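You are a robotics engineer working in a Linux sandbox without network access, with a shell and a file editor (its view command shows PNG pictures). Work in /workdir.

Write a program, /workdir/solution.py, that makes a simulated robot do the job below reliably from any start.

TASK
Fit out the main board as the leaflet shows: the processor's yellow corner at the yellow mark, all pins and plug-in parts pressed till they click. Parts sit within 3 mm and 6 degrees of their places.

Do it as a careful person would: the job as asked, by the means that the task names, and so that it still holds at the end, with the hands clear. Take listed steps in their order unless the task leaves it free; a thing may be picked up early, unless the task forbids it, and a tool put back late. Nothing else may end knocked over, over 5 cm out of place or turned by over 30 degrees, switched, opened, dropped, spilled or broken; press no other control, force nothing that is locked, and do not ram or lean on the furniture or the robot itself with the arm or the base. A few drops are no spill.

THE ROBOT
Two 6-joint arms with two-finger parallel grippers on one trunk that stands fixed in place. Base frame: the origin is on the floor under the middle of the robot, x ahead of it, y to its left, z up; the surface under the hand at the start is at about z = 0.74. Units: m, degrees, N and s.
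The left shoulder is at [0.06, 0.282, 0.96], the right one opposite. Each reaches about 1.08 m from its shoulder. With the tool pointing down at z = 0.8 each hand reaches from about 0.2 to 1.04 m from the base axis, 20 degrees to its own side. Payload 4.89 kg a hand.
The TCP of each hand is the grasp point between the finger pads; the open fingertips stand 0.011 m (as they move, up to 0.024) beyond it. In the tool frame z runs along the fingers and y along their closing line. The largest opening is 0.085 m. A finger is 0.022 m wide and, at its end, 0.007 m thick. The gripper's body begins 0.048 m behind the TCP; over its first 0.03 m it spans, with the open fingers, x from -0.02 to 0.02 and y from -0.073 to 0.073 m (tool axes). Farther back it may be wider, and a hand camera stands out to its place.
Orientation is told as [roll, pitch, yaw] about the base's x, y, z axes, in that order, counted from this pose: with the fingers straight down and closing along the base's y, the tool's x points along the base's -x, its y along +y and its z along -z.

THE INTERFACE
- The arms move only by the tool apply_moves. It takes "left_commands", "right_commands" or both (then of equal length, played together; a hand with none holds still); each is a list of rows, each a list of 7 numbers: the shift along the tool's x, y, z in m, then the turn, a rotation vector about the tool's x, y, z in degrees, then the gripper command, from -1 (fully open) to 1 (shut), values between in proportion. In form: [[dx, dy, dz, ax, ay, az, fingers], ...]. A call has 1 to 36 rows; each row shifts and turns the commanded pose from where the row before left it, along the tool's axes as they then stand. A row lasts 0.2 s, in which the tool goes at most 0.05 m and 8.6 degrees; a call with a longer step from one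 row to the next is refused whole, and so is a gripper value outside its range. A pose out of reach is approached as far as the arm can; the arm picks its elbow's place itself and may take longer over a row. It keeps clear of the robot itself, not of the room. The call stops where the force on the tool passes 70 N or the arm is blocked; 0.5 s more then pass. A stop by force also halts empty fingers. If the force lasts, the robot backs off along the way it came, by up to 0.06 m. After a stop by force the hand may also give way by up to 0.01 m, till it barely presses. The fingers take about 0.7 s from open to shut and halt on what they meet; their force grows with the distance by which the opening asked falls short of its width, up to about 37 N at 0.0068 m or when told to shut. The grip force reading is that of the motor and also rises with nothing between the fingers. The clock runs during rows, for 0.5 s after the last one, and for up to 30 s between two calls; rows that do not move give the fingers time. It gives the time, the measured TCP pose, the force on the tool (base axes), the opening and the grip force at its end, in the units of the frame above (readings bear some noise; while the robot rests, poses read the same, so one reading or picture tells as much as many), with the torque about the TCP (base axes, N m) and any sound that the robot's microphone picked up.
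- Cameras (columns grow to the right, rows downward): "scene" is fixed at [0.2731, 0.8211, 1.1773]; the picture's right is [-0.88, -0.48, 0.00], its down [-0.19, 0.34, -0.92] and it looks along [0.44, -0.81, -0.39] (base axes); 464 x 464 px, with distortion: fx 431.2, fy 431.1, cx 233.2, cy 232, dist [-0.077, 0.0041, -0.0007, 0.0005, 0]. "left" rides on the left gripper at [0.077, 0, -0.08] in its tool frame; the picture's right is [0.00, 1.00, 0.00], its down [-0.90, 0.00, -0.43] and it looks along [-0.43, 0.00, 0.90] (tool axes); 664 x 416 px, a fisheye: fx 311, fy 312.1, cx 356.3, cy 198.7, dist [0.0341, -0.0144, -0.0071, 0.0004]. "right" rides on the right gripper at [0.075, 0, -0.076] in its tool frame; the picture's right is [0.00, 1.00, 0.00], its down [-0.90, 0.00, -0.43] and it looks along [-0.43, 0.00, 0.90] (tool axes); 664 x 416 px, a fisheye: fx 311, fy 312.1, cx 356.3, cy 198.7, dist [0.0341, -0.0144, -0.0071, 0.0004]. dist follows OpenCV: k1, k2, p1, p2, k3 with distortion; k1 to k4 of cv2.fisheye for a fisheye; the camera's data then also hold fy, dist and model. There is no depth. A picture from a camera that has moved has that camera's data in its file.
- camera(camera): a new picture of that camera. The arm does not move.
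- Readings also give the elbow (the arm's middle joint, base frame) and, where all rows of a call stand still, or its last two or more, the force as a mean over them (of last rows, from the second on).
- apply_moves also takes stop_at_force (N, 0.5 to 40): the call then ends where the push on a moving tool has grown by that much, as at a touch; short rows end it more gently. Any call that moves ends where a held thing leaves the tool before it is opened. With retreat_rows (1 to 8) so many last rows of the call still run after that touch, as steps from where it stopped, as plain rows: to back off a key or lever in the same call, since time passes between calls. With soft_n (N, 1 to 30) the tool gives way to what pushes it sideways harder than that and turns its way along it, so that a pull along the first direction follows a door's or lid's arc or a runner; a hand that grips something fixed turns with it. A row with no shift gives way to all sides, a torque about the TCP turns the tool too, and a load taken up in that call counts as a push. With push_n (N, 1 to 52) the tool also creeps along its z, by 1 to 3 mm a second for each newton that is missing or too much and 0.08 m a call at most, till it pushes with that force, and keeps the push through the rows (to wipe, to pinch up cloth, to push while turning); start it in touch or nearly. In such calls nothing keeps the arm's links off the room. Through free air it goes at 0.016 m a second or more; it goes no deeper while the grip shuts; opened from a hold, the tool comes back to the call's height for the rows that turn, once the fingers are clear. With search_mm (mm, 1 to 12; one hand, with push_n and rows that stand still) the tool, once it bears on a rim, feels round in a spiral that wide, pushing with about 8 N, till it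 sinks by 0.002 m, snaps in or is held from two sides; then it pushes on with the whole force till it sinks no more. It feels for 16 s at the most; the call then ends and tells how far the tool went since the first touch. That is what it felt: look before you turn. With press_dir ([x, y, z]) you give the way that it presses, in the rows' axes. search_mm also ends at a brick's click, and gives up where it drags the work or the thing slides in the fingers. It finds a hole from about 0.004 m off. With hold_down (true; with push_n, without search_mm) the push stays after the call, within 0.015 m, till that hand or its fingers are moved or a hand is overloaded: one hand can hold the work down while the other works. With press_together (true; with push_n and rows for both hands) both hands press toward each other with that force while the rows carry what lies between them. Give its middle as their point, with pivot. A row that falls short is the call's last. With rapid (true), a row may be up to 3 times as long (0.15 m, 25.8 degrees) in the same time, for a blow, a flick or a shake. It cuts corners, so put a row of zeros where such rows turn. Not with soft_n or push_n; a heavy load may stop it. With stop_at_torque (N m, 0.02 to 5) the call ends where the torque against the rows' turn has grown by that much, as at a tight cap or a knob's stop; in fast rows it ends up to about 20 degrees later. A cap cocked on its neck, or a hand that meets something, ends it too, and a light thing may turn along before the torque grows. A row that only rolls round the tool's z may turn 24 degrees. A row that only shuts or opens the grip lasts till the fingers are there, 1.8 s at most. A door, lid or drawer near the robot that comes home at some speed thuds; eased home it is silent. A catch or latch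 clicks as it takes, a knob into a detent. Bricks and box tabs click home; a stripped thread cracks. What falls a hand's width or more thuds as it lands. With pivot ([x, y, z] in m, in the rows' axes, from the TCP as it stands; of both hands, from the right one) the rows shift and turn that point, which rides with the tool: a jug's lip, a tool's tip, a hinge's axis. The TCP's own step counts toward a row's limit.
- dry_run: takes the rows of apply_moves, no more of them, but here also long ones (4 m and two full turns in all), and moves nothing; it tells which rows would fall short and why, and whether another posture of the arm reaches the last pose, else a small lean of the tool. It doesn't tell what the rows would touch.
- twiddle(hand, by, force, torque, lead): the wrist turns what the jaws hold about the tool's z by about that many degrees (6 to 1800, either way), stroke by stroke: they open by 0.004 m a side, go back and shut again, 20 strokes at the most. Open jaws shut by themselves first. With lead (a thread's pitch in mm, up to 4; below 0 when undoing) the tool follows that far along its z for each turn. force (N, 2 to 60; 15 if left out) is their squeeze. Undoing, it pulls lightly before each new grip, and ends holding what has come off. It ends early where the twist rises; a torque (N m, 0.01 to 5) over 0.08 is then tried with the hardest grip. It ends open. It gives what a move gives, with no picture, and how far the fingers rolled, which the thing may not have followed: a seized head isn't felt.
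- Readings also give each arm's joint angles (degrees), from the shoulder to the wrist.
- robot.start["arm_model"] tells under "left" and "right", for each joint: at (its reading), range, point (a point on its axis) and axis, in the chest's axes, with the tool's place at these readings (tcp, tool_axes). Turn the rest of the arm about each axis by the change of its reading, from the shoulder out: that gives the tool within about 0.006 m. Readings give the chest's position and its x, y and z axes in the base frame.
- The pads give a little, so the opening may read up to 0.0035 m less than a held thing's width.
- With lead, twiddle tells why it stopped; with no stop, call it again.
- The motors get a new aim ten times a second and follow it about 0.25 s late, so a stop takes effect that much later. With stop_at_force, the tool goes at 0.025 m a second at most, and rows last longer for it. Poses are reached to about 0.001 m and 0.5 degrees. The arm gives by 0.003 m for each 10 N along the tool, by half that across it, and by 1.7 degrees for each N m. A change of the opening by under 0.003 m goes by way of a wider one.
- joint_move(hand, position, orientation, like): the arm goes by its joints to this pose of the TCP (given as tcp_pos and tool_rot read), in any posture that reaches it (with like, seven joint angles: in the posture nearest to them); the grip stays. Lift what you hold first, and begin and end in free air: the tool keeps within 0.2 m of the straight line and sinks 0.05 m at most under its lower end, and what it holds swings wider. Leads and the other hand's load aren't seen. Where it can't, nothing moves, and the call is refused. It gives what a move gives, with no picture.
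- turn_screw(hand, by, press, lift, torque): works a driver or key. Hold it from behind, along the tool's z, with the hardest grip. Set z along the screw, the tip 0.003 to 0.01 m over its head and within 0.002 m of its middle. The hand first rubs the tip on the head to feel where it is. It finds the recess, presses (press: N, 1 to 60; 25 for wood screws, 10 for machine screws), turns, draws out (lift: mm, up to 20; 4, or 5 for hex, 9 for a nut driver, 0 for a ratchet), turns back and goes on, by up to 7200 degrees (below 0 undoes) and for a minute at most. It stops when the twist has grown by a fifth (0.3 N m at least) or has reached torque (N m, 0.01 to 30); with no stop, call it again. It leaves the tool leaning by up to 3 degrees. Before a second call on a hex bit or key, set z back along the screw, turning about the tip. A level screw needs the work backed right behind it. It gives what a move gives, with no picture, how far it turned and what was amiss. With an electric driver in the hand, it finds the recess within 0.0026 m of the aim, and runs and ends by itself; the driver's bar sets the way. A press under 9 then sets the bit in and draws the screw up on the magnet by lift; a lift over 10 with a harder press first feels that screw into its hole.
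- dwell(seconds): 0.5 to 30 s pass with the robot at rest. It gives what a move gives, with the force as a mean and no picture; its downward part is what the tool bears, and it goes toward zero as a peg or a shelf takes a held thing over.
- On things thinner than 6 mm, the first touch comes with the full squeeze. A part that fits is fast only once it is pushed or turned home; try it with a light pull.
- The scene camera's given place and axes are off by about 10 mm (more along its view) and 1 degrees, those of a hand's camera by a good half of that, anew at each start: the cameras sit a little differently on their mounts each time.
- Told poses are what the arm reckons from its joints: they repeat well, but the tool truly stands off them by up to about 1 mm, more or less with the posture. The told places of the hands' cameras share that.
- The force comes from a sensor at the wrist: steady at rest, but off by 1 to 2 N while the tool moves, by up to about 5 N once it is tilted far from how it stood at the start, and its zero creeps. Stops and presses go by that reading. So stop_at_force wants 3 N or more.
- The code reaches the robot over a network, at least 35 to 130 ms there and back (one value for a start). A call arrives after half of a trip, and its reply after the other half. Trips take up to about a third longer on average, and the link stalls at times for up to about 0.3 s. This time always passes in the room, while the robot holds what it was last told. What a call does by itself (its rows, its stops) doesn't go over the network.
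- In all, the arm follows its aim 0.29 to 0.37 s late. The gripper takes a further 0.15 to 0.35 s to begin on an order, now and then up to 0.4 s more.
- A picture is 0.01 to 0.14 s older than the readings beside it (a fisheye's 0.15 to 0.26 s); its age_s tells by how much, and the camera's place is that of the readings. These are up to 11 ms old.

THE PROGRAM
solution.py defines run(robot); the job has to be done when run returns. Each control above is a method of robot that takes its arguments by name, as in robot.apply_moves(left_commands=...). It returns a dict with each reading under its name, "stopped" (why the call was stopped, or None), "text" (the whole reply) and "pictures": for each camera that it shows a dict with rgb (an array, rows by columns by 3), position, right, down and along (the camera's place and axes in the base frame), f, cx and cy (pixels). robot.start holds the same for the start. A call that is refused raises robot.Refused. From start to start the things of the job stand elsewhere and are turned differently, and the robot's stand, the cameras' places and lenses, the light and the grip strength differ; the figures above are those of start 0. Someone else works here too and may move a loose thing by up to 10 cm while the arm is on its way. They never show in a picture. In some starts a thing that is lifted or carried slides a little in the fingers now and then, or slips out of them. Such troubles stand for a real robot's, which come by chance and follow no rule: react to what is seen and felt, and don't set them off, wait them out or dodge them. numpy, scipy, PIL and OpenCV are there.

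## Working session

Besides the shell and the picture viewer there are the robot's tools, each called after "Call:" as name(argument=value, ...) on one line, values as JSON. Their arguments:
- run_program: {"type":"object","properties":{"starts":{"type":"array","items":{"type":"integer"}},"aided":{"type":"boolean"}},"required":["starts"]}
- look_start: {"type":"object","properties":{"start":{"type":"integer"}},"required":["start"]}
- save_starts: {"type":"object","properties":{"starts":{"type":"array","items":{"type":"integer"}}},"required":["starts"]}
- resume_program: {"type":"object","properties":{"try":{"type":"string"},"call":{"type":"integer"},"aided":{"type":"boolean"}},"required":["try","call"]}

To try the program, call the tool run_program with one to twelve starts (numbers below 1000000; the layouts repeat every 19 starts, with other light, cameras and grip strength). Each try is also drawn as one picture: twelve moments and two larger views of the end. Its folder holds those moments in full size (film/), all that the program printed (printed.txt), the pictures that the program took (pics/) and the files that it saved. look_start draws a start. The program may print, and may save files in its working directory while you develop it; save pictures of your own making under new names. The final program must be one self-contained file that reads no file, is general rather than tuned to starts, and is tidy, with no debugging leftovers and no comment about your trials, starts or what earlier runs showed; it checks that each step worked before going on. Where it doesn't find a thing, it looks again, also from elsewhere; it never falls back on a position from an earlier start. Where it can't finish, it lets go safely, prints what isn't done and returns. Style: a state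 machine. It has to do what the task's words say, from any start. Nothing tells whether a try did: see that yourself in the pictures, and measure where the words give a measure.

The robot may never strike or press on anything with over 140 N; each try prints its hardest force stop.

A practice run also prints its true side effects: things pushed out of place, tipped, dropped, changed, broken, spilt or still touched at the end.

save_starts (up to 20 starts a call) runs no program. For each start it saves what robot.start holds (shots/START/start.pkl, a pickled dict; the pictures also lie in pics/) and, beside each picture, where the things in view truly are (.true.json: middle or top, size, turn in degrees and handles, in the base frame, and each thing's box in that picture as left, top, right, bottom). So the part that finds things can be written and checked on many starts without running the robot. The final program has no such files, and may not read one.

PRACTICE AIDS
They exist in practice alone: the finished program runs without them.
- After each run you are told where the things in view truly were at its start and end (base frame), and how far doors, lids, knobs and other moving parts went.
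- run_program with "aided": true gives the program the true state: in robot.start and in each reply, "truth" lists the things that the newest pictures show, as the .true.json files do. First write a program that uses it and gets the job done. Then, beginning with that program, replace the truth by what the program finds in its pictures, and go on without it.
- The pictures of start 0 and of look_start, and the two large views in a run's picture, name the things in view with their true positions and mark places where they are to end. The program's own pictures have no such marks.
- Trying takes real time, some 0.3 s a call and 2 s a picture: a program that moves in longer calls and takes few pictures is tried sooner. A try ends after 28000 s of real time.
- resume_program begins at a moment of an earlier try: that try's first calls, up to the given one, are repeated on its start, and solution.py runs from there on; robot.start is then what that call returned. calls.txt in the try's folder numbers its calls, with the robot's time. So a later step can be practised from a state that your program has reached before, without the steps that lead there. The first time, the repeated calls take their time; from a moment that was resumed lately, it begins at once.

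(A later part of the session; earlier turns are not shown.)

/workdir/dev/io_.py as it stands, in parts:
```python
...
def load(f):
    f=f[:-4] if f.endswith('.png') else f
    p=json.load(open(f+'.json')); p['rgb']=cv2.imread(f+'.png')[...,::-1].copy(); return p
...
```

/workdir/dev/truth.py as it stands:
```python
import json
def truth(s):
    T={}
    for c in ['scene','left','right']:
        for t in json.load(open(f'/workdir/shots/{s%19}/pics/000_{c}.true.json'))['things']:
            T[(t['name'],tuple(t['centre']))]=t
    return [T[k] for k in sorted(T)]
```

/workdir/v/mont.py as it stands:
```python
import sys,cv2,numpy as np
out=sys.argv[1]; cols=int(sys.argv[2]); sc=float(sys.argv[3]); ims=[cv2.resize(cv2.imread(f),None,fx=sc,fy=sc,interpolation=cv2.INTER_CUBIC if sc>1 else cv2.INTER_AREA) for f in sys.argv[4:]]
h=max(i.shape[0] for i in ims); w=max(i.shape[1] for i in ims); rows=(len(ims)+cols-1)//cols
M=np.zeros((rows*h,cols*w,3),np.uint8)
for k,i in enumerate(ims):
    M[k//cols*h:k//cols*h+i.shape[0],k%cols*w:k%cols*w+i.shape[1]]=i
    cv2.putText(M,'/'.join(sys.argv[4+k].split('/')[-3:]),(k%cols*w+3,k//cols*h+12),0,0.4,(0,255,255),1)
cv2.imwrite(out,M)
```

View /workdir/v/s0_scene.png

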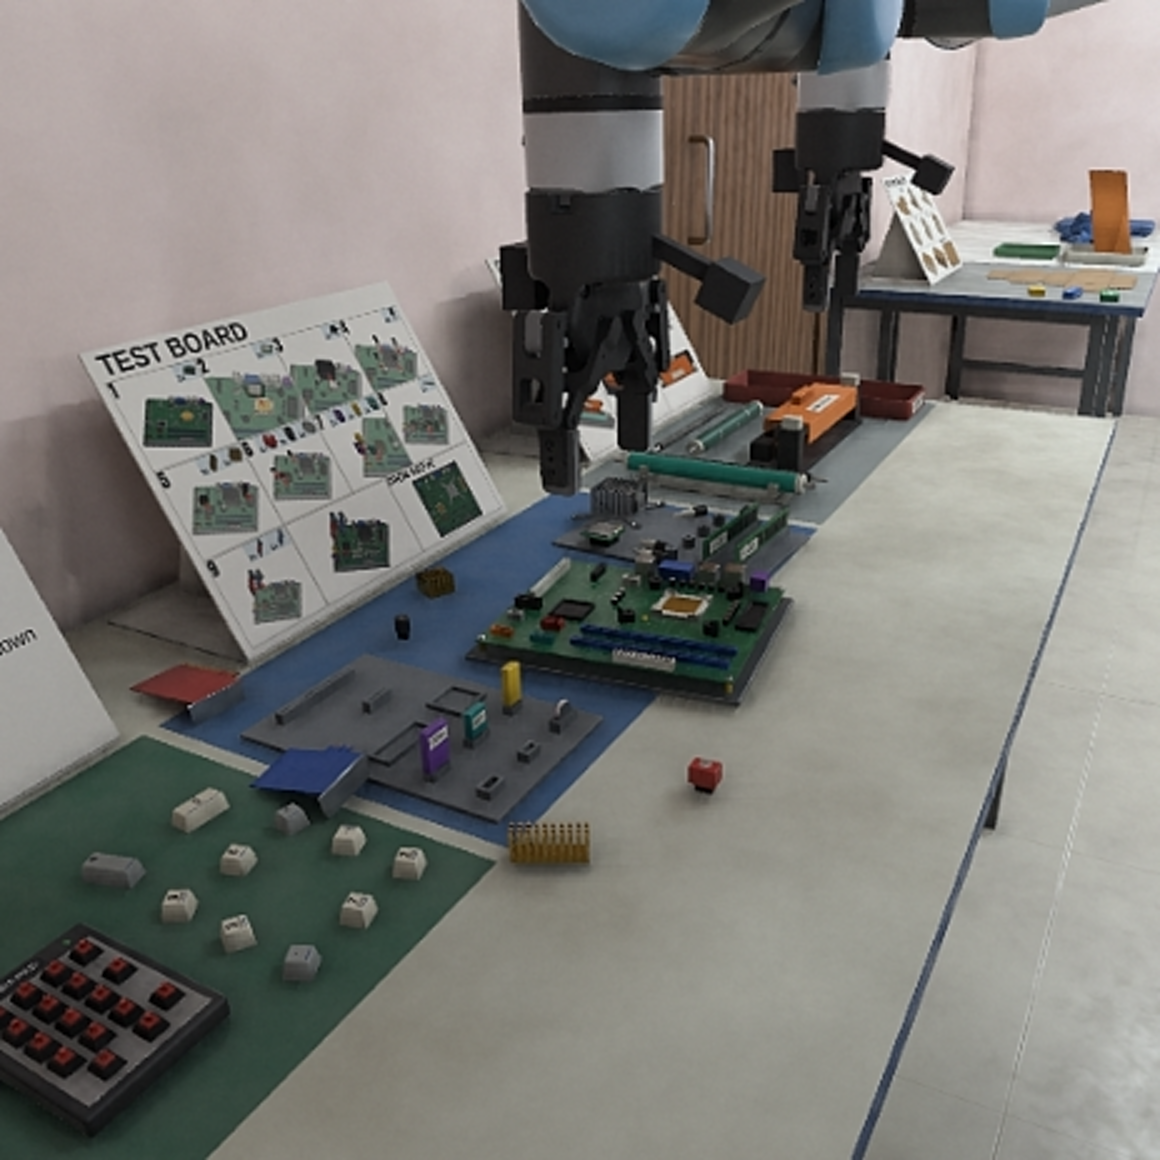

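View /workdir/v/m3.png

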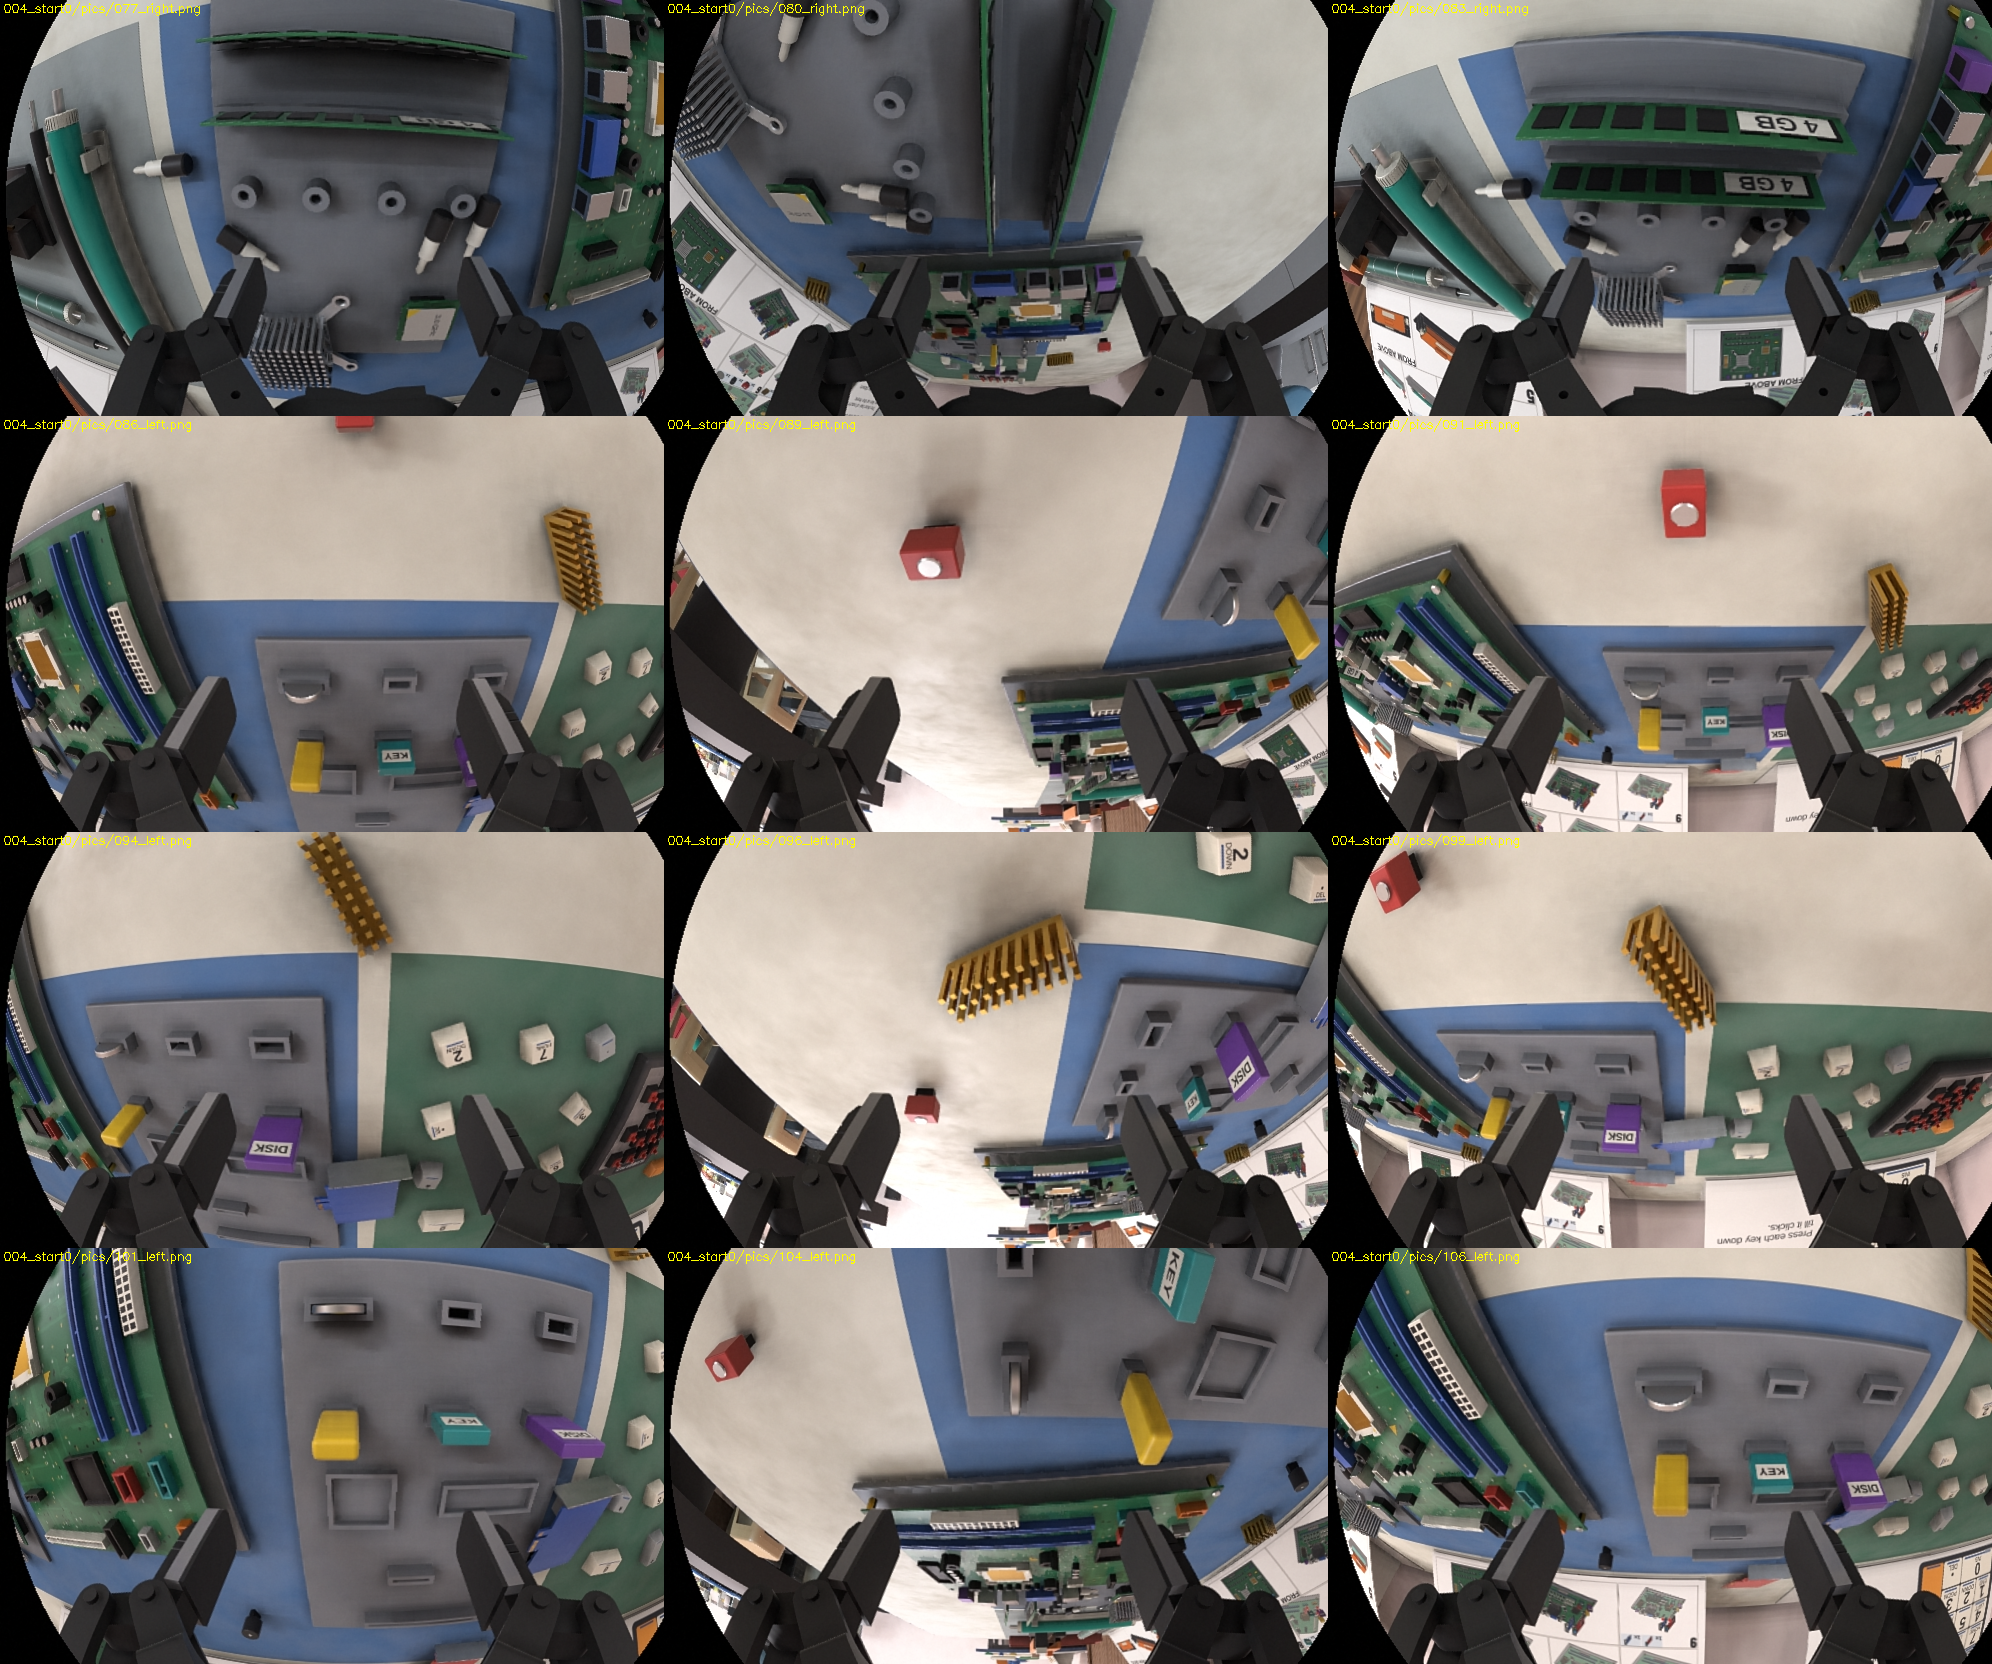

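View /workdir/v/m4.png

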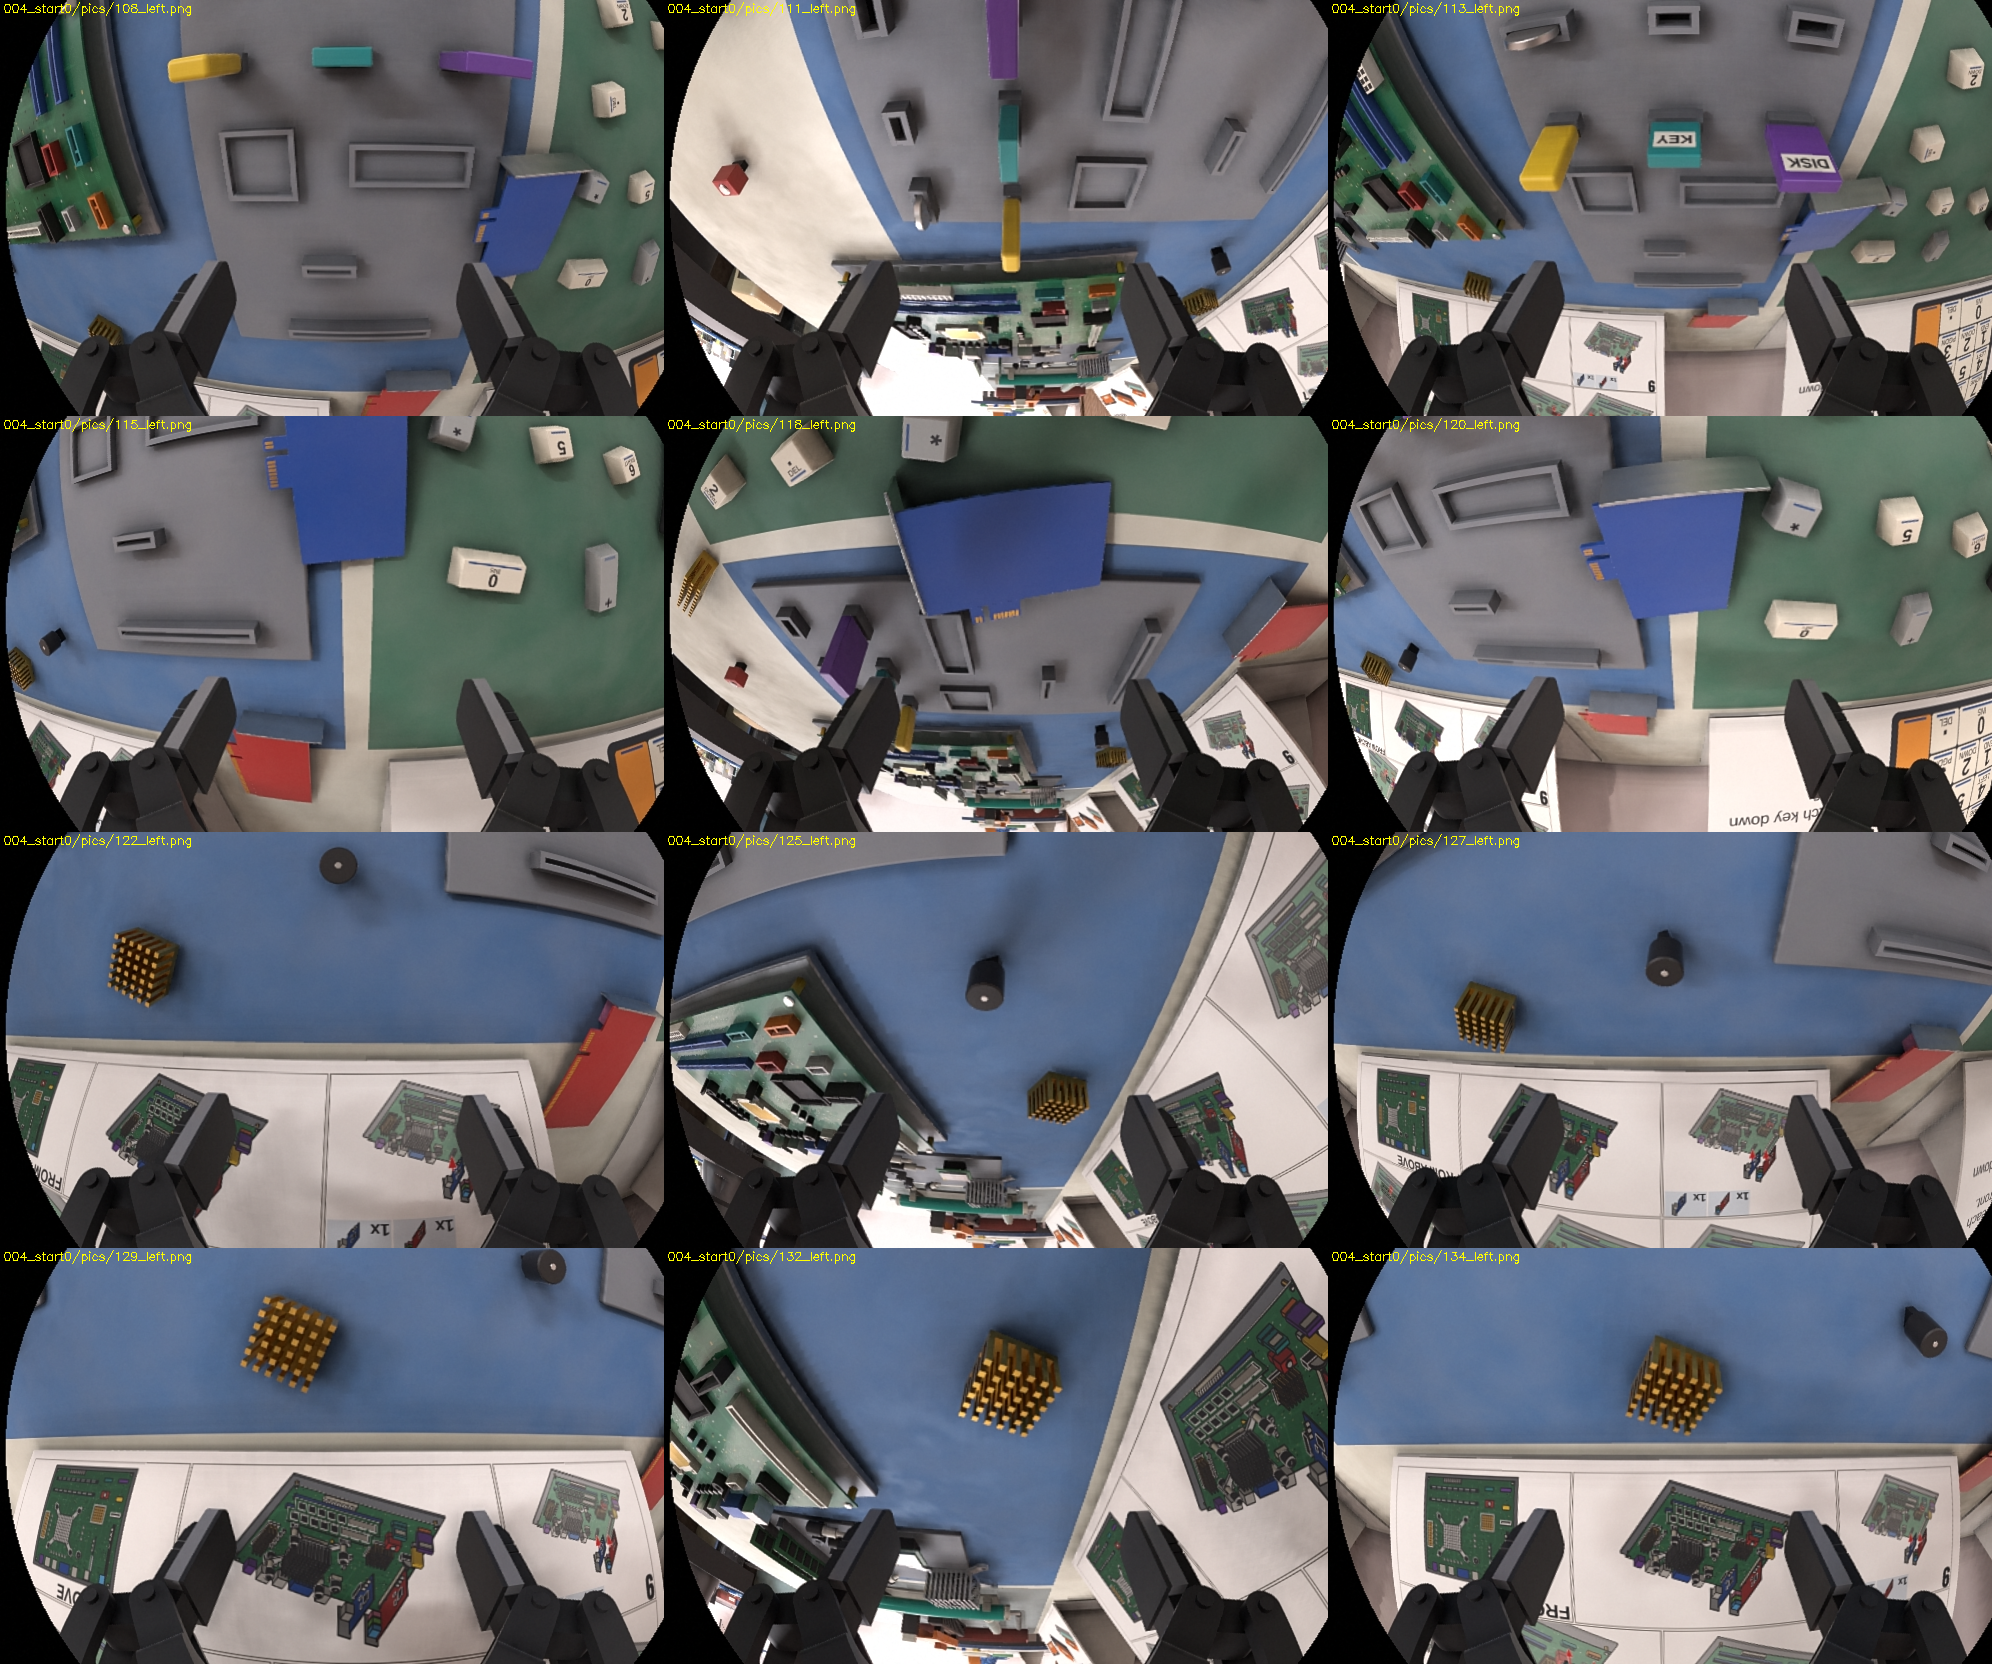

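```bash
cd /workdir; python3 -c "
import pickle,json
for s in (0,6):
    st=pickle.load(open(f'shots/{s}/start.pkl','rb'))
    print(json.dumps(st['arm_model']['right']))
    if s==0: print(json.dumps(st['arm_model']['left'])); print(st.keys())
    print(st['chest position'],st['chest axes'])
for s in range(19):
    st=pickle.load(open(f'shots/{s}/start.pkl','rb')); print(s,st['left_tcp_pos'],st['left_tool_rot'],st['right_tcp_pos'],st['right_tool_rot'],st['chest position'],st['pictures']['scene']['position'])
"; python3 -c "
import sys; sys.path.insert(0,'/workdir/dev')
from truth import *
for t in truth(0): print(t)"; tail -5 runs/006_start6/printed.txt
```

```text
{"at": [17.32, 10.05, 0.0, 96.26, 106.28, 89.99, 17.33], "range": [[-170.0, 170.0], [-95.0, 112.0], [0.0, 0.0], [2.0, 164.0], [-66.0, 273.0], [-170.0, 170.0], [-175.0, 175.0]], "point": [[0.06, -0.42, 0.0], [0.0189, -0.2883, 0.0], [0.0189, -0.2883, 0.0], [0.1287, -0.3912, 0.4185], [0.4879, -0.2792, 0.3083], [0.4501, -0.158, 0.3083], [0.5455, -0.1282, 0.2083]], "axis": [[0.0, 0.0, 1.0], [-0.2977, 0.9547, 0.0], [0.0, 0.0, 0.0], [-0.2977, 0.9547, 0.0], [0.2977, -0.9547, 0.0], [-0.9547, -0.2977, 0.0006], [-0.0006, 0.0, -1.0]], "slides": [false, false, false, false, false, false, false], "tcp": [0.5454, -0.1282, 0.0662], "tool_axes": [[-1.0, 0.0002, 0.0006], [0.0002, 1.0, 0.0], [-0.0006, 0.0, -1.0]]}
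{"at": [0.03, 4.83, 0.0, 107.85, 112.72, 89.99, 0.03], "range": [[-170.0, 170.0], [-95.0, 112.0], [0.0, 0.0], [2.0, 164.0], [-66.0, 273.0], [-170.0, 170.0], [-175.0, 175.0]], "point": [[0.06, 0.42, 0.0], [0.0599, 0.282, 0.0], [0.0599, 0.282, 0.0], [0.0958, 0.413, 0.4235], [0.4575, 0.4128, 0.2723], [0.4574, 0.2858, 0.2723], [0.5575, 0.2857, 0.1724]], "axis": [[0.0, 0.0, -1.0], [0.0006, 1.0, 0.0], [0.0, 0.0, 0.0], [0.0006, 1.0, 0.0], [-0.0006, -1.0, 0.0], [1.0, -0.0006, 0.0006], [-0.0006, 0.0002, 1.0]], "slides": [false, false, false, false, false, false, false], "tcp": [0.5575, 0.2857, 0.0303], "tool_axes": [[-1.0, 0.0001, -0.0006], [0.0001, 1.0, -0.0002], [0.0006, -0.0002, -1.0]]}
dict_keys(['stopped', 'text', 'clock', 'left_tcp_pos', 'left_tool_rot', 'left_contact_force', 'left_moment', 'left_opening', 'left_grip_force', 'left_joint angles', 'left_elbow', 'right_tcp_pos', 'right_tool_rot', 'right_contact_force', 'right_moment', 'right_opening', 'right_grip_force', 'right_joint angles', 'right_elbow', 'chest position', 'chest axes', 'pictures', 'arm_model'])
[0.0001, 0.0001, 0.9598] [[1.0, 0.0, 0.0], [0.0, 1.0, 0.0], [0.0, 0.0, 1.0]]
{"at": [3.02, 8.16, 0.0, 101.88, 110.02, 89.99, 3.02], "range": [[-170.0, 170.0], [-95.0, 112.0], [0.0, 0.0], [2.0, 164.0], [-66.0, 273.0], [-170.0, 170.0], [-175.0, 175.0]], "point": [[0.06, -0.42, 0.0], [0.0527, -0.2822, 0.0], [0.0527, -0.2822, 0.0], [0.1198, -0.4098, 0.4207], [0.4876, -0.3904, 0.2864], [0.4809, -0.2636, 0.2864], [0.5808, -0.2583, 0.1864]], "axis": [[0.0, 0.0, 1.0], [-0.0527, 0.9986, 0.0], [0.0, 0.0, 0.0], [-0.0527, 0.9986, 0.0], [0.0527, -0.9986, 0.0], [-0.9986, -0.0527, 0.0002], [-0.0002, 0.0001, -1.0]], "slides": [false, false, false, false, false, false, false], "tcp": [0.5807, -0.2583, 0.0443], "tool_axes": [[-1.0, 0.0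, 0.0002], [0.0, 1.0, 0.0001], [-0.0002, 0.0001, -1.0]]}
[0.0001, 0.0001, 0.9599] [[1.0, 0.0, 0.0], [0.0, 1.0, 0.0], [0.0, 0.0, 1.0]]
0 [0.5574, 0.2856, 0.9902] [0.0, 0.0, 0.0] [0.5454, -0.1282, 1.0261] [0.0, 0.0, 0.0] [0.0001, 0.0001, 0.9598] [0.2731 0.8211 1.1773]
1 [0.5233, 0.2928, 1.0369] [0.0, 0.0, 0.0] [0.597, -0.1802, 1.0882] [0.0, 0.1, -0.2] [0.0001, -0.0001, 0.9601] [0.3324 0.8593 1.1113]
2 [0.5777, 0.3066, 1.045] [0.0, 0.0, 0.0] [0.5498, -0.1093, 1.0535] [0.0, 0.1, 0.0] [0.0, -0.0, 0.9598] [0.1129 0.8823 1.246 ]
3 [0.5698, 0.4604, 1.0837] [0.0, 0.0, 0.0] [0.5549, -0.0816, 0.9944] [0.0, -0.1, 0.2] [0.0002, -0.0, 0.9599] [0.3255 1.0046 1.0685]
4 [0.6918, 0.3533, 0.9863] [0.0, 0.0, 0.0] [0.6096, -0.1041, 1.0515] [0.0, 0.0, 0.0] [0.0001, 0.0, 0.9599] [0.2387 0.8392 1.2456]
5 [0.5074, 0.2379, 1.0665] [0.0, 0.0, 0.0] [0.5342, -0.1697, 1.0873] [0.0, 0.0, 0.0] [0.0, -0.0, 0.9599] [0.3019 0.8473 1.1225]
6 [0.5587, 0.2877, 1.0078] [0.0, 0.0, 0.0] [0.5807, -0.2582, 1.0043] [0.0, 0.0, 0.0] [0.0001, 0.0001, 0.9599] [0.2868 0.8877 1.1283]
7 [0.6769, 0.3343, 0.9957] [0.0, 0.0, 0.0] [0.5353, -0.1669, 0.9881] [0.0, -0.1, 0.0] [-0.0, -0.0002, 0.9601] [0.1388 0.7947 1.1644]
8 [0.6703, 0.295, 1.0445] [0.0, 0.0, 0.0] [0.6152, -0.238, 1.0199] [0.0, 0.1, 0.0] [0.0001, 0.0, 0.96] [0.1881 0.8739 1.0785]
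9 [0.6146, 0.3029, 1.0653] [0.1, -0.1, 0.0] [0.61, -0.2478, 1.023] [0.0, 0.0, 0.0] [0.0, -0.0001, 0.9599] [0.3966 0.8772 1.1366]
10 [0.603, 0.3467, 1.046] [0.0, 0.0, 0.0] [0.5852, -0.2087, 1.0257] [-0.1, 0.0, 0.1] [0.0001, -0.0001, 0.9599] [0.0567 0.6277 1.2722]
11 [0.6798, 0.281, 0.997] [-0.2, 0.1, -0.1] [0.5462, -0.1261, 1.0552] [0.0, 0.0, 0.0] [0.0, 0.0001, 0.9599] [0.0872 0.7921 1.1088]
12 [0.6753, 0.2823, 1.0641] [0.0, 0.1, 0.0] [0.5215, -0.2067, 1.0613] [0.0, -0.1, -0.1] [-0.0, -0.0001, 0.9601] [ 0.287  -0.6506  1.1675]
13 [0.5407, 0.2672, 1.0492] [0.0, 0.0, 0.0] [0.6241, -0.1682, 1.0241] [0.0, 0.1, 0.0] [-0.0001, -0.0, 0.9599] [0.311  0.8861 1.252 ]
14 [0.5486, 0.2614, 0.9996] [0.0, 0.0, 0.0] [0.6647, -0.3284, 1.0495] [0.0, 0.1, 0.1] [-0.0001, 0.0, 0.96] [0.4011 0.9034 1.1296]
15 [0.6584, 0.3475, 1.086] [0.0, 0.0, 0.0] [0.5396, -0.1519, 1.0432] [0.0, 0.0, 0.0] [0.0001, -0.0001, 0.9599] [0.3155 0.8508 1.1523]
16 [0.5044, 0.2446, 1.0899] [0.0, 0.0, 0.0] [0.6131, -0.1638, 1.0475] [0.0, 0.0, 0.0] [-0.0001, 0.0, 0.96] [0.3635 0.8935 1.1605]
17 [0.6416, 0.3463, 0.994] [0.1, -0.1, -0.5] [0.5355, -0.1645, 1.0813] [0.0, 0.0, 0.0] [-0.0001, 0.0001, 0.96] [0.3786 1.0004 1.1144]
18 [0.524, 0.1983, 1.0583] [-0.1, -0.1, -0.1] [0.5428, -0.2795, 1.0576] [0.0, 0.0, 0.0] [0.0001, -0.0, 0.96] [-0.2156  0.886   1.3225]
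{'name': 'boot stick', 'centre': [0.678, 0.218, 0.766], 'size': [0.016, 0.008, 0.04], 'yaw': -90.0, 'tilt': 0, 'foot_top_z': [0.746, 0.786], 'box': [570, 220, 590, 236]}
{'name': 'disk module', 'centre': [0.678, 0.318, 0.766], 'size': [0.024, 0.007, 0.04], 'yaw': -90.0, 'tilt': 0, 'foot_top_z': [0.746, 0.786], 'box': [610, 218, 630, 233]}
{'name': 'finned cooler', 'centre': [0.81, -0.219, 0.762], 'size': [0.087, 0.087, 0.034], 'yaw': 4.0, 'tilt': 0, 'foot_top_z': [0.745, 0.779], 'box': [272, 272, 333, 322]}
{'name': 'main board', 'centre': [0.656, 0.044, 0.759], 'size': [0.244, 0.206, 0.038], 'yaw': -173.0, 'tilt': 0, 'foot_top_z': [0.74, 0.778], 'box': [403, 111, 551, 288]}
{'name': 'memory card', 'centre': [0.617, -0.171, 0.761], 'size': [0.133, 0.004, 0.031], 'yaw': -93.0, 'tilt': 0, 'foot_top_z': [0.746, 0.777], 'box': [271, 183, 380, 197]}
{'name': 'memory card', 'centre': [0.652, -0.173, 0.761], 'size': [0.133, 0.004, 0.031], 'yaw': -93.0, 'tilt': 0, 'foot_top_z': [0.746, 0.777], 'box': [272, 208, 377, 222]}
{'name': 'narrow heat sink', 'centre': [0.562, 0.355, 0.751], 'size': [0.014, 0.05, 0.022], 'yaw': -62.0, 'tilt': 0, 'foot_top_z': [0.74, 0.762], 'box': [637, 141, 652, 175]}
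{'name': 'network card', 'centre': [0.758, 0.363, 0.745], 'size': [0.018, 0.075, 0.064], 'yaw': -150.0, 'tilt': 96, 'foot_top_z': [0.725, 0.764], 'box': [600, 234, 633, 272]}
{'name': 'processor', 'centre': [0.781, -0.128, 0.759], 'size': [0.038, 0.038, 0.005], 'yaw': -3.0, 'tilt': 0, 'foot_top_z': [0.757, 0.762], 'box': [347, 278, 373, 297]}
{'name': 'push pin', 'centre': [0.676, -0.289, 0.746], 'size': [0.013, 0.013, 0.042], 'yaw': -177.0, 'tilt': 90, 'foot_top_z': [0.74, 0.753], 'box': [233, 219, 262, 228]}
{'name': 'push pin', 'centre': [0.715, -0.104, 0.751], 'size': [0.013, 0.013, 0.042], 'yaw': -102.0, 'tilt': 90, 'foot_top_z': [0.745, 0.758], 'box': [371, 236, 384, 262]}
{'name': 'push pin', 'centre': [0.724, -0.131, 0.751], 'size': [0.013, 0.013, 0.042], 'yaw': -105.0, 'tilt': 90, 'foot_top_z': [0.745, 0.758], 'box': [352, 240, 365, 266]}
{'name': 'push pin', 'centre': [0.729, -0.237, 0.751], 'size': [0.013, 0.013, 0.042], 'yaw': -39.0, 'tilt': 90, 'foot_top_z': [0.745, 0.758], 'box': [271, 246, 298, 265]}
{'name': 'security module', 'centre': [0.678, 0.268, 0.76], 'size': [0.02, 0.007, 0.028], 'yaw': -90.0, 'tilt': 0, 'foot_top_z': [0.746, 0.774], 'box': [591, 220, 607, 231]}
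{'name': 'sound card', 'centre': [0.943, 0.311, 0.741], 'size': [0.018, 0.099, 0.064], 'yaw': 175.0, 'tilt': 90, 'foot_top_z': [0.725, 0.758], 'box': [552, 305, 586, 331]}
{'name': 'square heat sink', 'centre': [0.878, 0.048, 0.75], 'size': [0.028, 0.028, 0.02], 'yaw': 154.0, 'tilt': 0, 'foot_top_z': [0.74, 0.76], 'box': [446, 310, 469, 333]}
[-8.0, -11.7, 0.0, 123.3, 95.3, 26.4, -108.3] [0.45 0.12 1.1 ]
{'stopped': None, 'text': 'every row is in reach', 'every row is in reach': '', 'truth': [{'name': 'main board', 'centre': [0.62, 0.04, 0.759], 'size': [0.244, 0.206, 0.038], 'yaw': -90.0, 'tilt': 0, 'foot_top_z': [0.74, 0.778]}, {'name': 'processor', 'centre': [0.664, -0.132, 0.759], 'size': [0.038, 0.038, 0.005], 'yaw': -1.0, 'tilt': 0, 'foot_top_z': [0.757, 0.762]}, {'name': 'finned cooler', 'centre': [0.687, -0.262, 0.762], 'size': [0.087, 0.087, 0.034], 'yaw': 92.0, 'tilt': 6, 'foot_top_z': [0.74, 0.784]}, {'name': 'push pin', 'centre': [0.465, -0.112, 0.746], 'size': [0.013, 0.013, 0.042], 'yaw': 156.0, 'tilt': 90, 'foot_top_z': [0.738, 0.754]}, {'name': 'push pin', 'centre': [0.565, -0.127, 0.751], 'size': [0.013, 0.013, 0.042], 'yaw': -11.0, 'tilt': 90, 'foot_top_z': [0.743, 0.759]}, {'name': 'push pin', 'centre': [0.582, -0.22, 0.751], 'size': [0.013, 0.013, 0.042], 'yaw': -83.0, 'tilt': 90, 'foot_top_z': [0.743, 0.759]}, {'name': 'push pin', 'centre': [0.617, -0.253, 0.751], 'size': [0.013, 0.013, 0.042], 'yaw': 151.0, 'tilt': 90, 'foot_top_z': [0.743, 0.759]}, {'name': 'memory card', 'centre': [0.501, -0.18, 0.761], 'size': [0.133, 0.004, 0.031], 'yaw': -91.0, 'tilt': 0, 'foot_top_z': [0.746, 0.777]}, {'name': 'memory card', 'centre': [0.536, -0.181, 0.761], 'size': [0.133, 0.004, 0.031], 'yaw': -91.0, 'tilt': 0, 'foot_top_z': [0.746, 0.777]}, {'name': 'sound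 card', 'centre': [0.793, 0.234, 0.744], 'size': [0.018, 0.099, 0.064], 'yaw': -147.0, 'tilt': 84, 'foot_top_z': [0.725, 0.763]}, {'name': 'network card', 'centre': [0.439, 0.012, 0.742], 'size': [0.018, 0.075, 0.064], 'yaw': -118.0, 'tilt': 90, 'foot_top_z': [0.725, 0.758]}, {'name': 'square heat sink', 'centre': [0.81, 0.315, 0.75], 'size': [0.028, 0.028, 0.02], 'yaw': 71.0, 'tilt': 0, 'foot_top_z': [0.74, 0.76]}, {'name': 'narrow heat sink', 'centre': [0.378, 0.213, 0.751], 'size': [0.014, 0.05, 0.022], 'yaw': 83.0, 'tilt': 0, 'foot_top_z': [0.74, 0.762]}, {'name': 'disk module', 'centre': [0.578, 0.318, 0.766], 'size': [0.024, 0.007, 0.04], 'yaw': -90.0, 'tilt': 0, 'foot_top_z': [0.746, 0.786]}, {'name': 'security module', 'centre': [0.578, 0.268, 0.76], 'size': [0.02, 0.007, 0.028], 'yaw': -90.0, 'tilt': 0, 'foot_top_z': [0.746, 0.774]}, {'name': 'boot stick', 'centre': [0.578, 0.218, 0.766], 'size': [0.016, 0.008, 0.04], 'yaw': -90.0, 'tilt': 0, 'foot_top_z': [0.746, 0.786]}], 'pictures': {}}
{'stopped': None, 'text': 'every row is in reach', 'every row is in reach': '', 'truth': [{'name': 'main board', 'centre': [0.62, 0.04, 0.759], 'size': [0.244, 0.206, 0.038], 'yaw': -90.0, 'tilt': 0, 'foot_top_z': [0.74, 0.778]}, {'name': 'processor', 'centre': [0.664, -0.132, 0.759], 'size': [0.038, 0.038, 0.005], 'yaw': -1.0, 'tilt': 0, 'foot_top_z': [0.757, 0.762]}, {'name': 'finned cooler', 'centre': [0.687, -0.262, 0.762], 'size': [0.087, 0.087, 0.034], 'yaw': 92.0, 'tilt': 6, 'foot_top_z': [0.74, 0.784]}, {'name': 'push pin', 'centre': [0.465, -0.112, 0.746], 'size': [0.013, 0.013, 0.042], 'yaw': 156.0, 'tilt': 90, 'foot_top_z': [0.738, 0.754]}, {'name': 'push pin', 'centre': [0.565, -0.127, 0.751], 'size': [0.013, 0.013, 0.042], 'yaw': -11.0, 'tilt': 90, 'foot_top_z': [0.743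, 0.759]}, {'name': 'push pin', 'centre': [0.582, -0.22, 0.751], 'size': [0.013, 0.013, 0.042], 'yaw': -83.0, 'tilt': 90, 'foot_top_z': [0.743, 0.759]}, {'name': 'push pin', 'centre': [0.617, -0.253, 0.751], 'size': [0.013, 0.013, 0.042], 'yaw': 151.0, 'tilt': 90, 'foot_top_z': [0.743, 0.759]}, {'name': 'memory card', 'centre': [0.501, -0.18, 0.761], 'size': [0.133, 0.004, 0.031], 'yaw': -91.0, 'tilt': 0, 'foot_top_z': [0.746, 0.777]}, {'name': 'memory card', 'centre': [0.536, -0.181, 0.761], 'size': [0.133, 0.004, 0.031], 'yaw': -91.0, 'tilt': 0, 'foot_top_z': [0.746, 0.777]}, {'name': 'sound card', 'centre': [0.793, 0.234, 0.744], 'size': [0.018, 0.099, 0.064], 'yaw': -147.0, 'tilt': 84, 'foot_top_z': [0.725, 0.763]}, {'name': 'network card', 'centre': [0.439, 0.012, 0.742], 'size': [0.018, 0.075, 0.064], 'yaw': -118.0, 'tilt': 90, 'foot_top_z': [0.725, 0.758]}, {'name': 'square heat sink', 'centre': [0.81, 0.315, 0.75], 'size': [0.028, 0.028, 0.02], 'yaw': 71.0, 'tilt': 0, 'foot_top_z': [0.74, 0.76]}, {'name': 'narrow heat sink', 'centre': [0.378, 0.213, 0.751], 'size': [0.014, 0.05, 0.022], 'yaw': 83.0, 'tilt': 0, 'foot_top_z': [0.74, 0.762]}, {'name': 'disk module', 'centre': [0.578, 0.318, 0.766], 'size': [0.024, 0.007, 0.04], 'yaw': -90.0, 'tilt': 0, 'foot_top_z': [0.746, 0.786]}, {'name': 'security module', 'centre': [0.578, 0.268, 0.76], 'size': [0.02, 0.007, 0.028], 'yaw': -90.0, 'tilt': 0, 'foot_top_z': [0.746, 0.774]}, {'name': 'boot stick', 'centre': [0.578, 0.218, 0.766], 'size': [0.016, 0.008, 0.04], 'yaw': -90.0, 'tilt': 0, 'foot_top_z': [0.746, 0.786]}], 'pictures': {}}
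{'stopped': None, 'text': 'every row is in reach', 'every row is in reach': '', 'truth': [{'name': 'main board', 'centre': [0.62, 0.04, 0.759], 'size': [0.244, 0.206, 0.038], 'yaw': -90.0, 'tilt': 0, 'foot_top_z': [0.74, 0.778]}, {'name': 'processor', 'centre': [0.664, -0.132, 0.759], 'size': [0.038, 0.038, 0.005], 'yaw': -1.0, 'tilt': 0, 'foot_top_z': [0.757, 0.762]}, {'name': 'finned cooler', 'centre': [0.687, -0.262, 0.762], 'size': [0.087, 0.087, 0.034], 'yaw': 92.0, 'tilt': 6, 'foot_top_z': [0.74, 0.784]}, {'name': 'push pin', 'centre': [0.465, -0.112, 0.746], 'size': [0.013, 0.013, 0.042], 'yaw': 156.0, 'tilt': 90, 'foot_top_z': [0.738, 0.754]}, {'name': 'push pin', 'centre': [0.565, -0.127, 0.751], 'size': [0.013, 0.013, 0.042], 'yaw': -11.0, 'tilt': 90, 'foot_top_z': [0.743, 0.759]}, {'name': 'push pin', 'centre': [0.582, -0.22, 0.751], 'size': [0.013, 0.013, 0.042], 'yaw': -83.0, 'tilt': 90, 'foot_top_z': [0.743, 0.759]}, {'name': 'push pin', 'centre': [0.617, -0.253, 0.751], 'size': [0.013, 0.013, 0.042], 'yaw': 151.0, 'tilt': 90, 'foot_top_z': [0.743, 0.759]}, {'name': 'memory card', 'centre': [0.501, -0.18, 0.761], 'size': [0.133, 0.004, 0.031], 'yaw': -91.0, 'tilt': 0, 'foot_top_z': [0.746, 0.777]}, {'name': 'memory card', 'centre': [0.536, -0.181, 0.761], 'size': [0.133, 0.004, 0.031], 'yaw': -91.0, 'tilt': 0, 'foot_top_z': [0.746, 0.777]}, {'name': 'sound card', 'centre': [0.793, 0.234, 0.744], 'size': [0.018, 0.099, 0.064], 'yaw': -147.0, 'tilt': 84, 'foot_top_z': [0.725, 0.763]}, {'name': 'network card', 'centre': [0.439, 0.012, 0.742], 'size': [0.018, 0.075, 0.064], 'yaw': -118.0, 'tilt': 90, 'foot_top_z': [0.725, 0.758]}, {'name': 'square heat sink', 'centre': [0.81, 0.315, 0.75], 'size': [0.028, 0.028, 0.02], 'yaw': 71.0, 'tilt': 0, 'foot_top_z': [0.74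, 0.76]}, {'name': 'narrow heat sink', 'centre': [0.378, 0.213, 0.751], 'size': [0.014, 0.05, 0.022], 'yaw': 83.0, 'tilt': 0, 'foot_top_z': [0.74, 0.762]}, {'name': 'disk module', 'centre': [0.578, 0.318, 0.766], 'size': [0.024, 0.007, 0.04], 'yaw': -90.0, 'tilt': 0, 'foot_top_z': [0.746, 0.786]}, {'name': 'security module', 'centre': [0.578, 0.268, 0.76], 'size': [0.02, 0.007, 0.028], 'yaw': -90.0, 'tilt': 0, 'foot_top_z': [0.746, 0.774]}, {'name': 'boot stick', 'centre': [0.578, 0.218, 0.766], 'size': [0.016, 0.008, 0.04], 'yaw': -90.0, 'tilt': 0, 'foot_top_z': [0.746, 0.786]}], 'pictures': {}}
109.31417465209961
```

```bash
cd /workdir; python3 -c "
import sys; sys.path.insert(0,'/workdir/dev')
from truth import *
for s in range(19):
    T={t['name']:t for t in truth(s)}
    f=lambda n:('%5.0f %5.0f %4.0f'%(T[n]['centre'][0]*1e3,T[n]['centre'][1]*1e3,T[n]['yaw'])) if n in T else ' '*16
    print('%2d'%s,'|'.join(f(n) for n in('main board','security module','processor','memory card','finned cooler','sound card','network card')))
"; python3 v/mont.py v/m.png 5 0.85 $(for s in $(seq 0 18); do echo shots/$s/pics/000_scene.png; done)
```

```text
 0   656    44 -173|  678   268  -90|  781  -128   -3|  652  -173  -93|  810  -219    4|  943   311  175|  758   363 -150
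 1   579    36  -92|  587   266  -90|  703  -132    0|  575  -183  -90|  683  -272    0|  771   335  -56|  713   204  148
 2   696   147  -91|  628   368  -90|  752   -41   12|  639  -119  -78|  809  -148   18|  812   379 -137|  450   359   74
 3   618   146  -90|  529   391  -87|  677   -41   -2|  548   -89  -92|  768  -144 -108|  702   442   53|  802   298  -82
 4   576    93  -90|  528   318  -90|  647   -86    0|  520  -138  -90|  710  -199  107|  385    75   84|  463   352   40
 5   670    90  -90|  668   327  -88|  753   -81    0|  626  -134  -90|  753  -163  -90|  779   394   15|  496   287  -42
 6   620    40  -90|  578   268  -90|  664  -132   -1|  536  -181  -91|  687  -262   92|  793   234 -147|  439    12 -118
 7   567    91  -89|  516   323  -83|  616   -85   12|  502  -162  -78|  669  -188 -155|  643   378  102|  721   146  121
 8   684    36  -86|  628   268  -90|  747  -136    0|  620  -188  -90|  807  -246 -135|  849   -12  -79|  474   230  147
 9   620    40  -90|  568   289  -96|  746  -140    1|  620  -195  -89|  523  -157    0|  787   252  -95|  623   305  -96
10   722    49  -86|  664   276  -92|  797  -136    0|  670  -188  -90|  808  -239  114|  853   277  122|  475   211  110
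11   638    40  -94|  569   286  -87|  736  -172    0|  609  -224  -90|  445  -105 -157|  781   324  -51|  692   259  -69
12   686    66    1|  778   268  -90|  913  -128  -15|  777  -146 -105|  892  -208 -105|  941   177   88|  994   242  110
13   535    26  -90|  509   253  -91|  647  -136    0|  520  -188  -90|  376  -197  -30|  711    69  -80|  675   254  179
14   620    40  -90|  578   268  -90|  586  -146   14|  476  -227  -76|  660  -227   84|  766   338  -72|  775   160 -178
15   529    42  -88|  528   268  -90|  663  -133   -1|  536  -184  -91|  679  -230   85|  778   277  -56|  659   236 -158
16   584    31  -92|  578   268  -90|  697  -136    0|  570  -188  -90|  776  -248  -54|  773   114  -49|  780   324 -151
17   704   129  -92|  678   368  -90|  797   -71    1|  671  -125  -89|  798  -153  -89|  790   380  126|  589   317  -41
18   659    47  -91|  578   268  -90|  675  -131    1|  549  -186  -89|  749  -223    7|  716   321  109|  672   267  180
```

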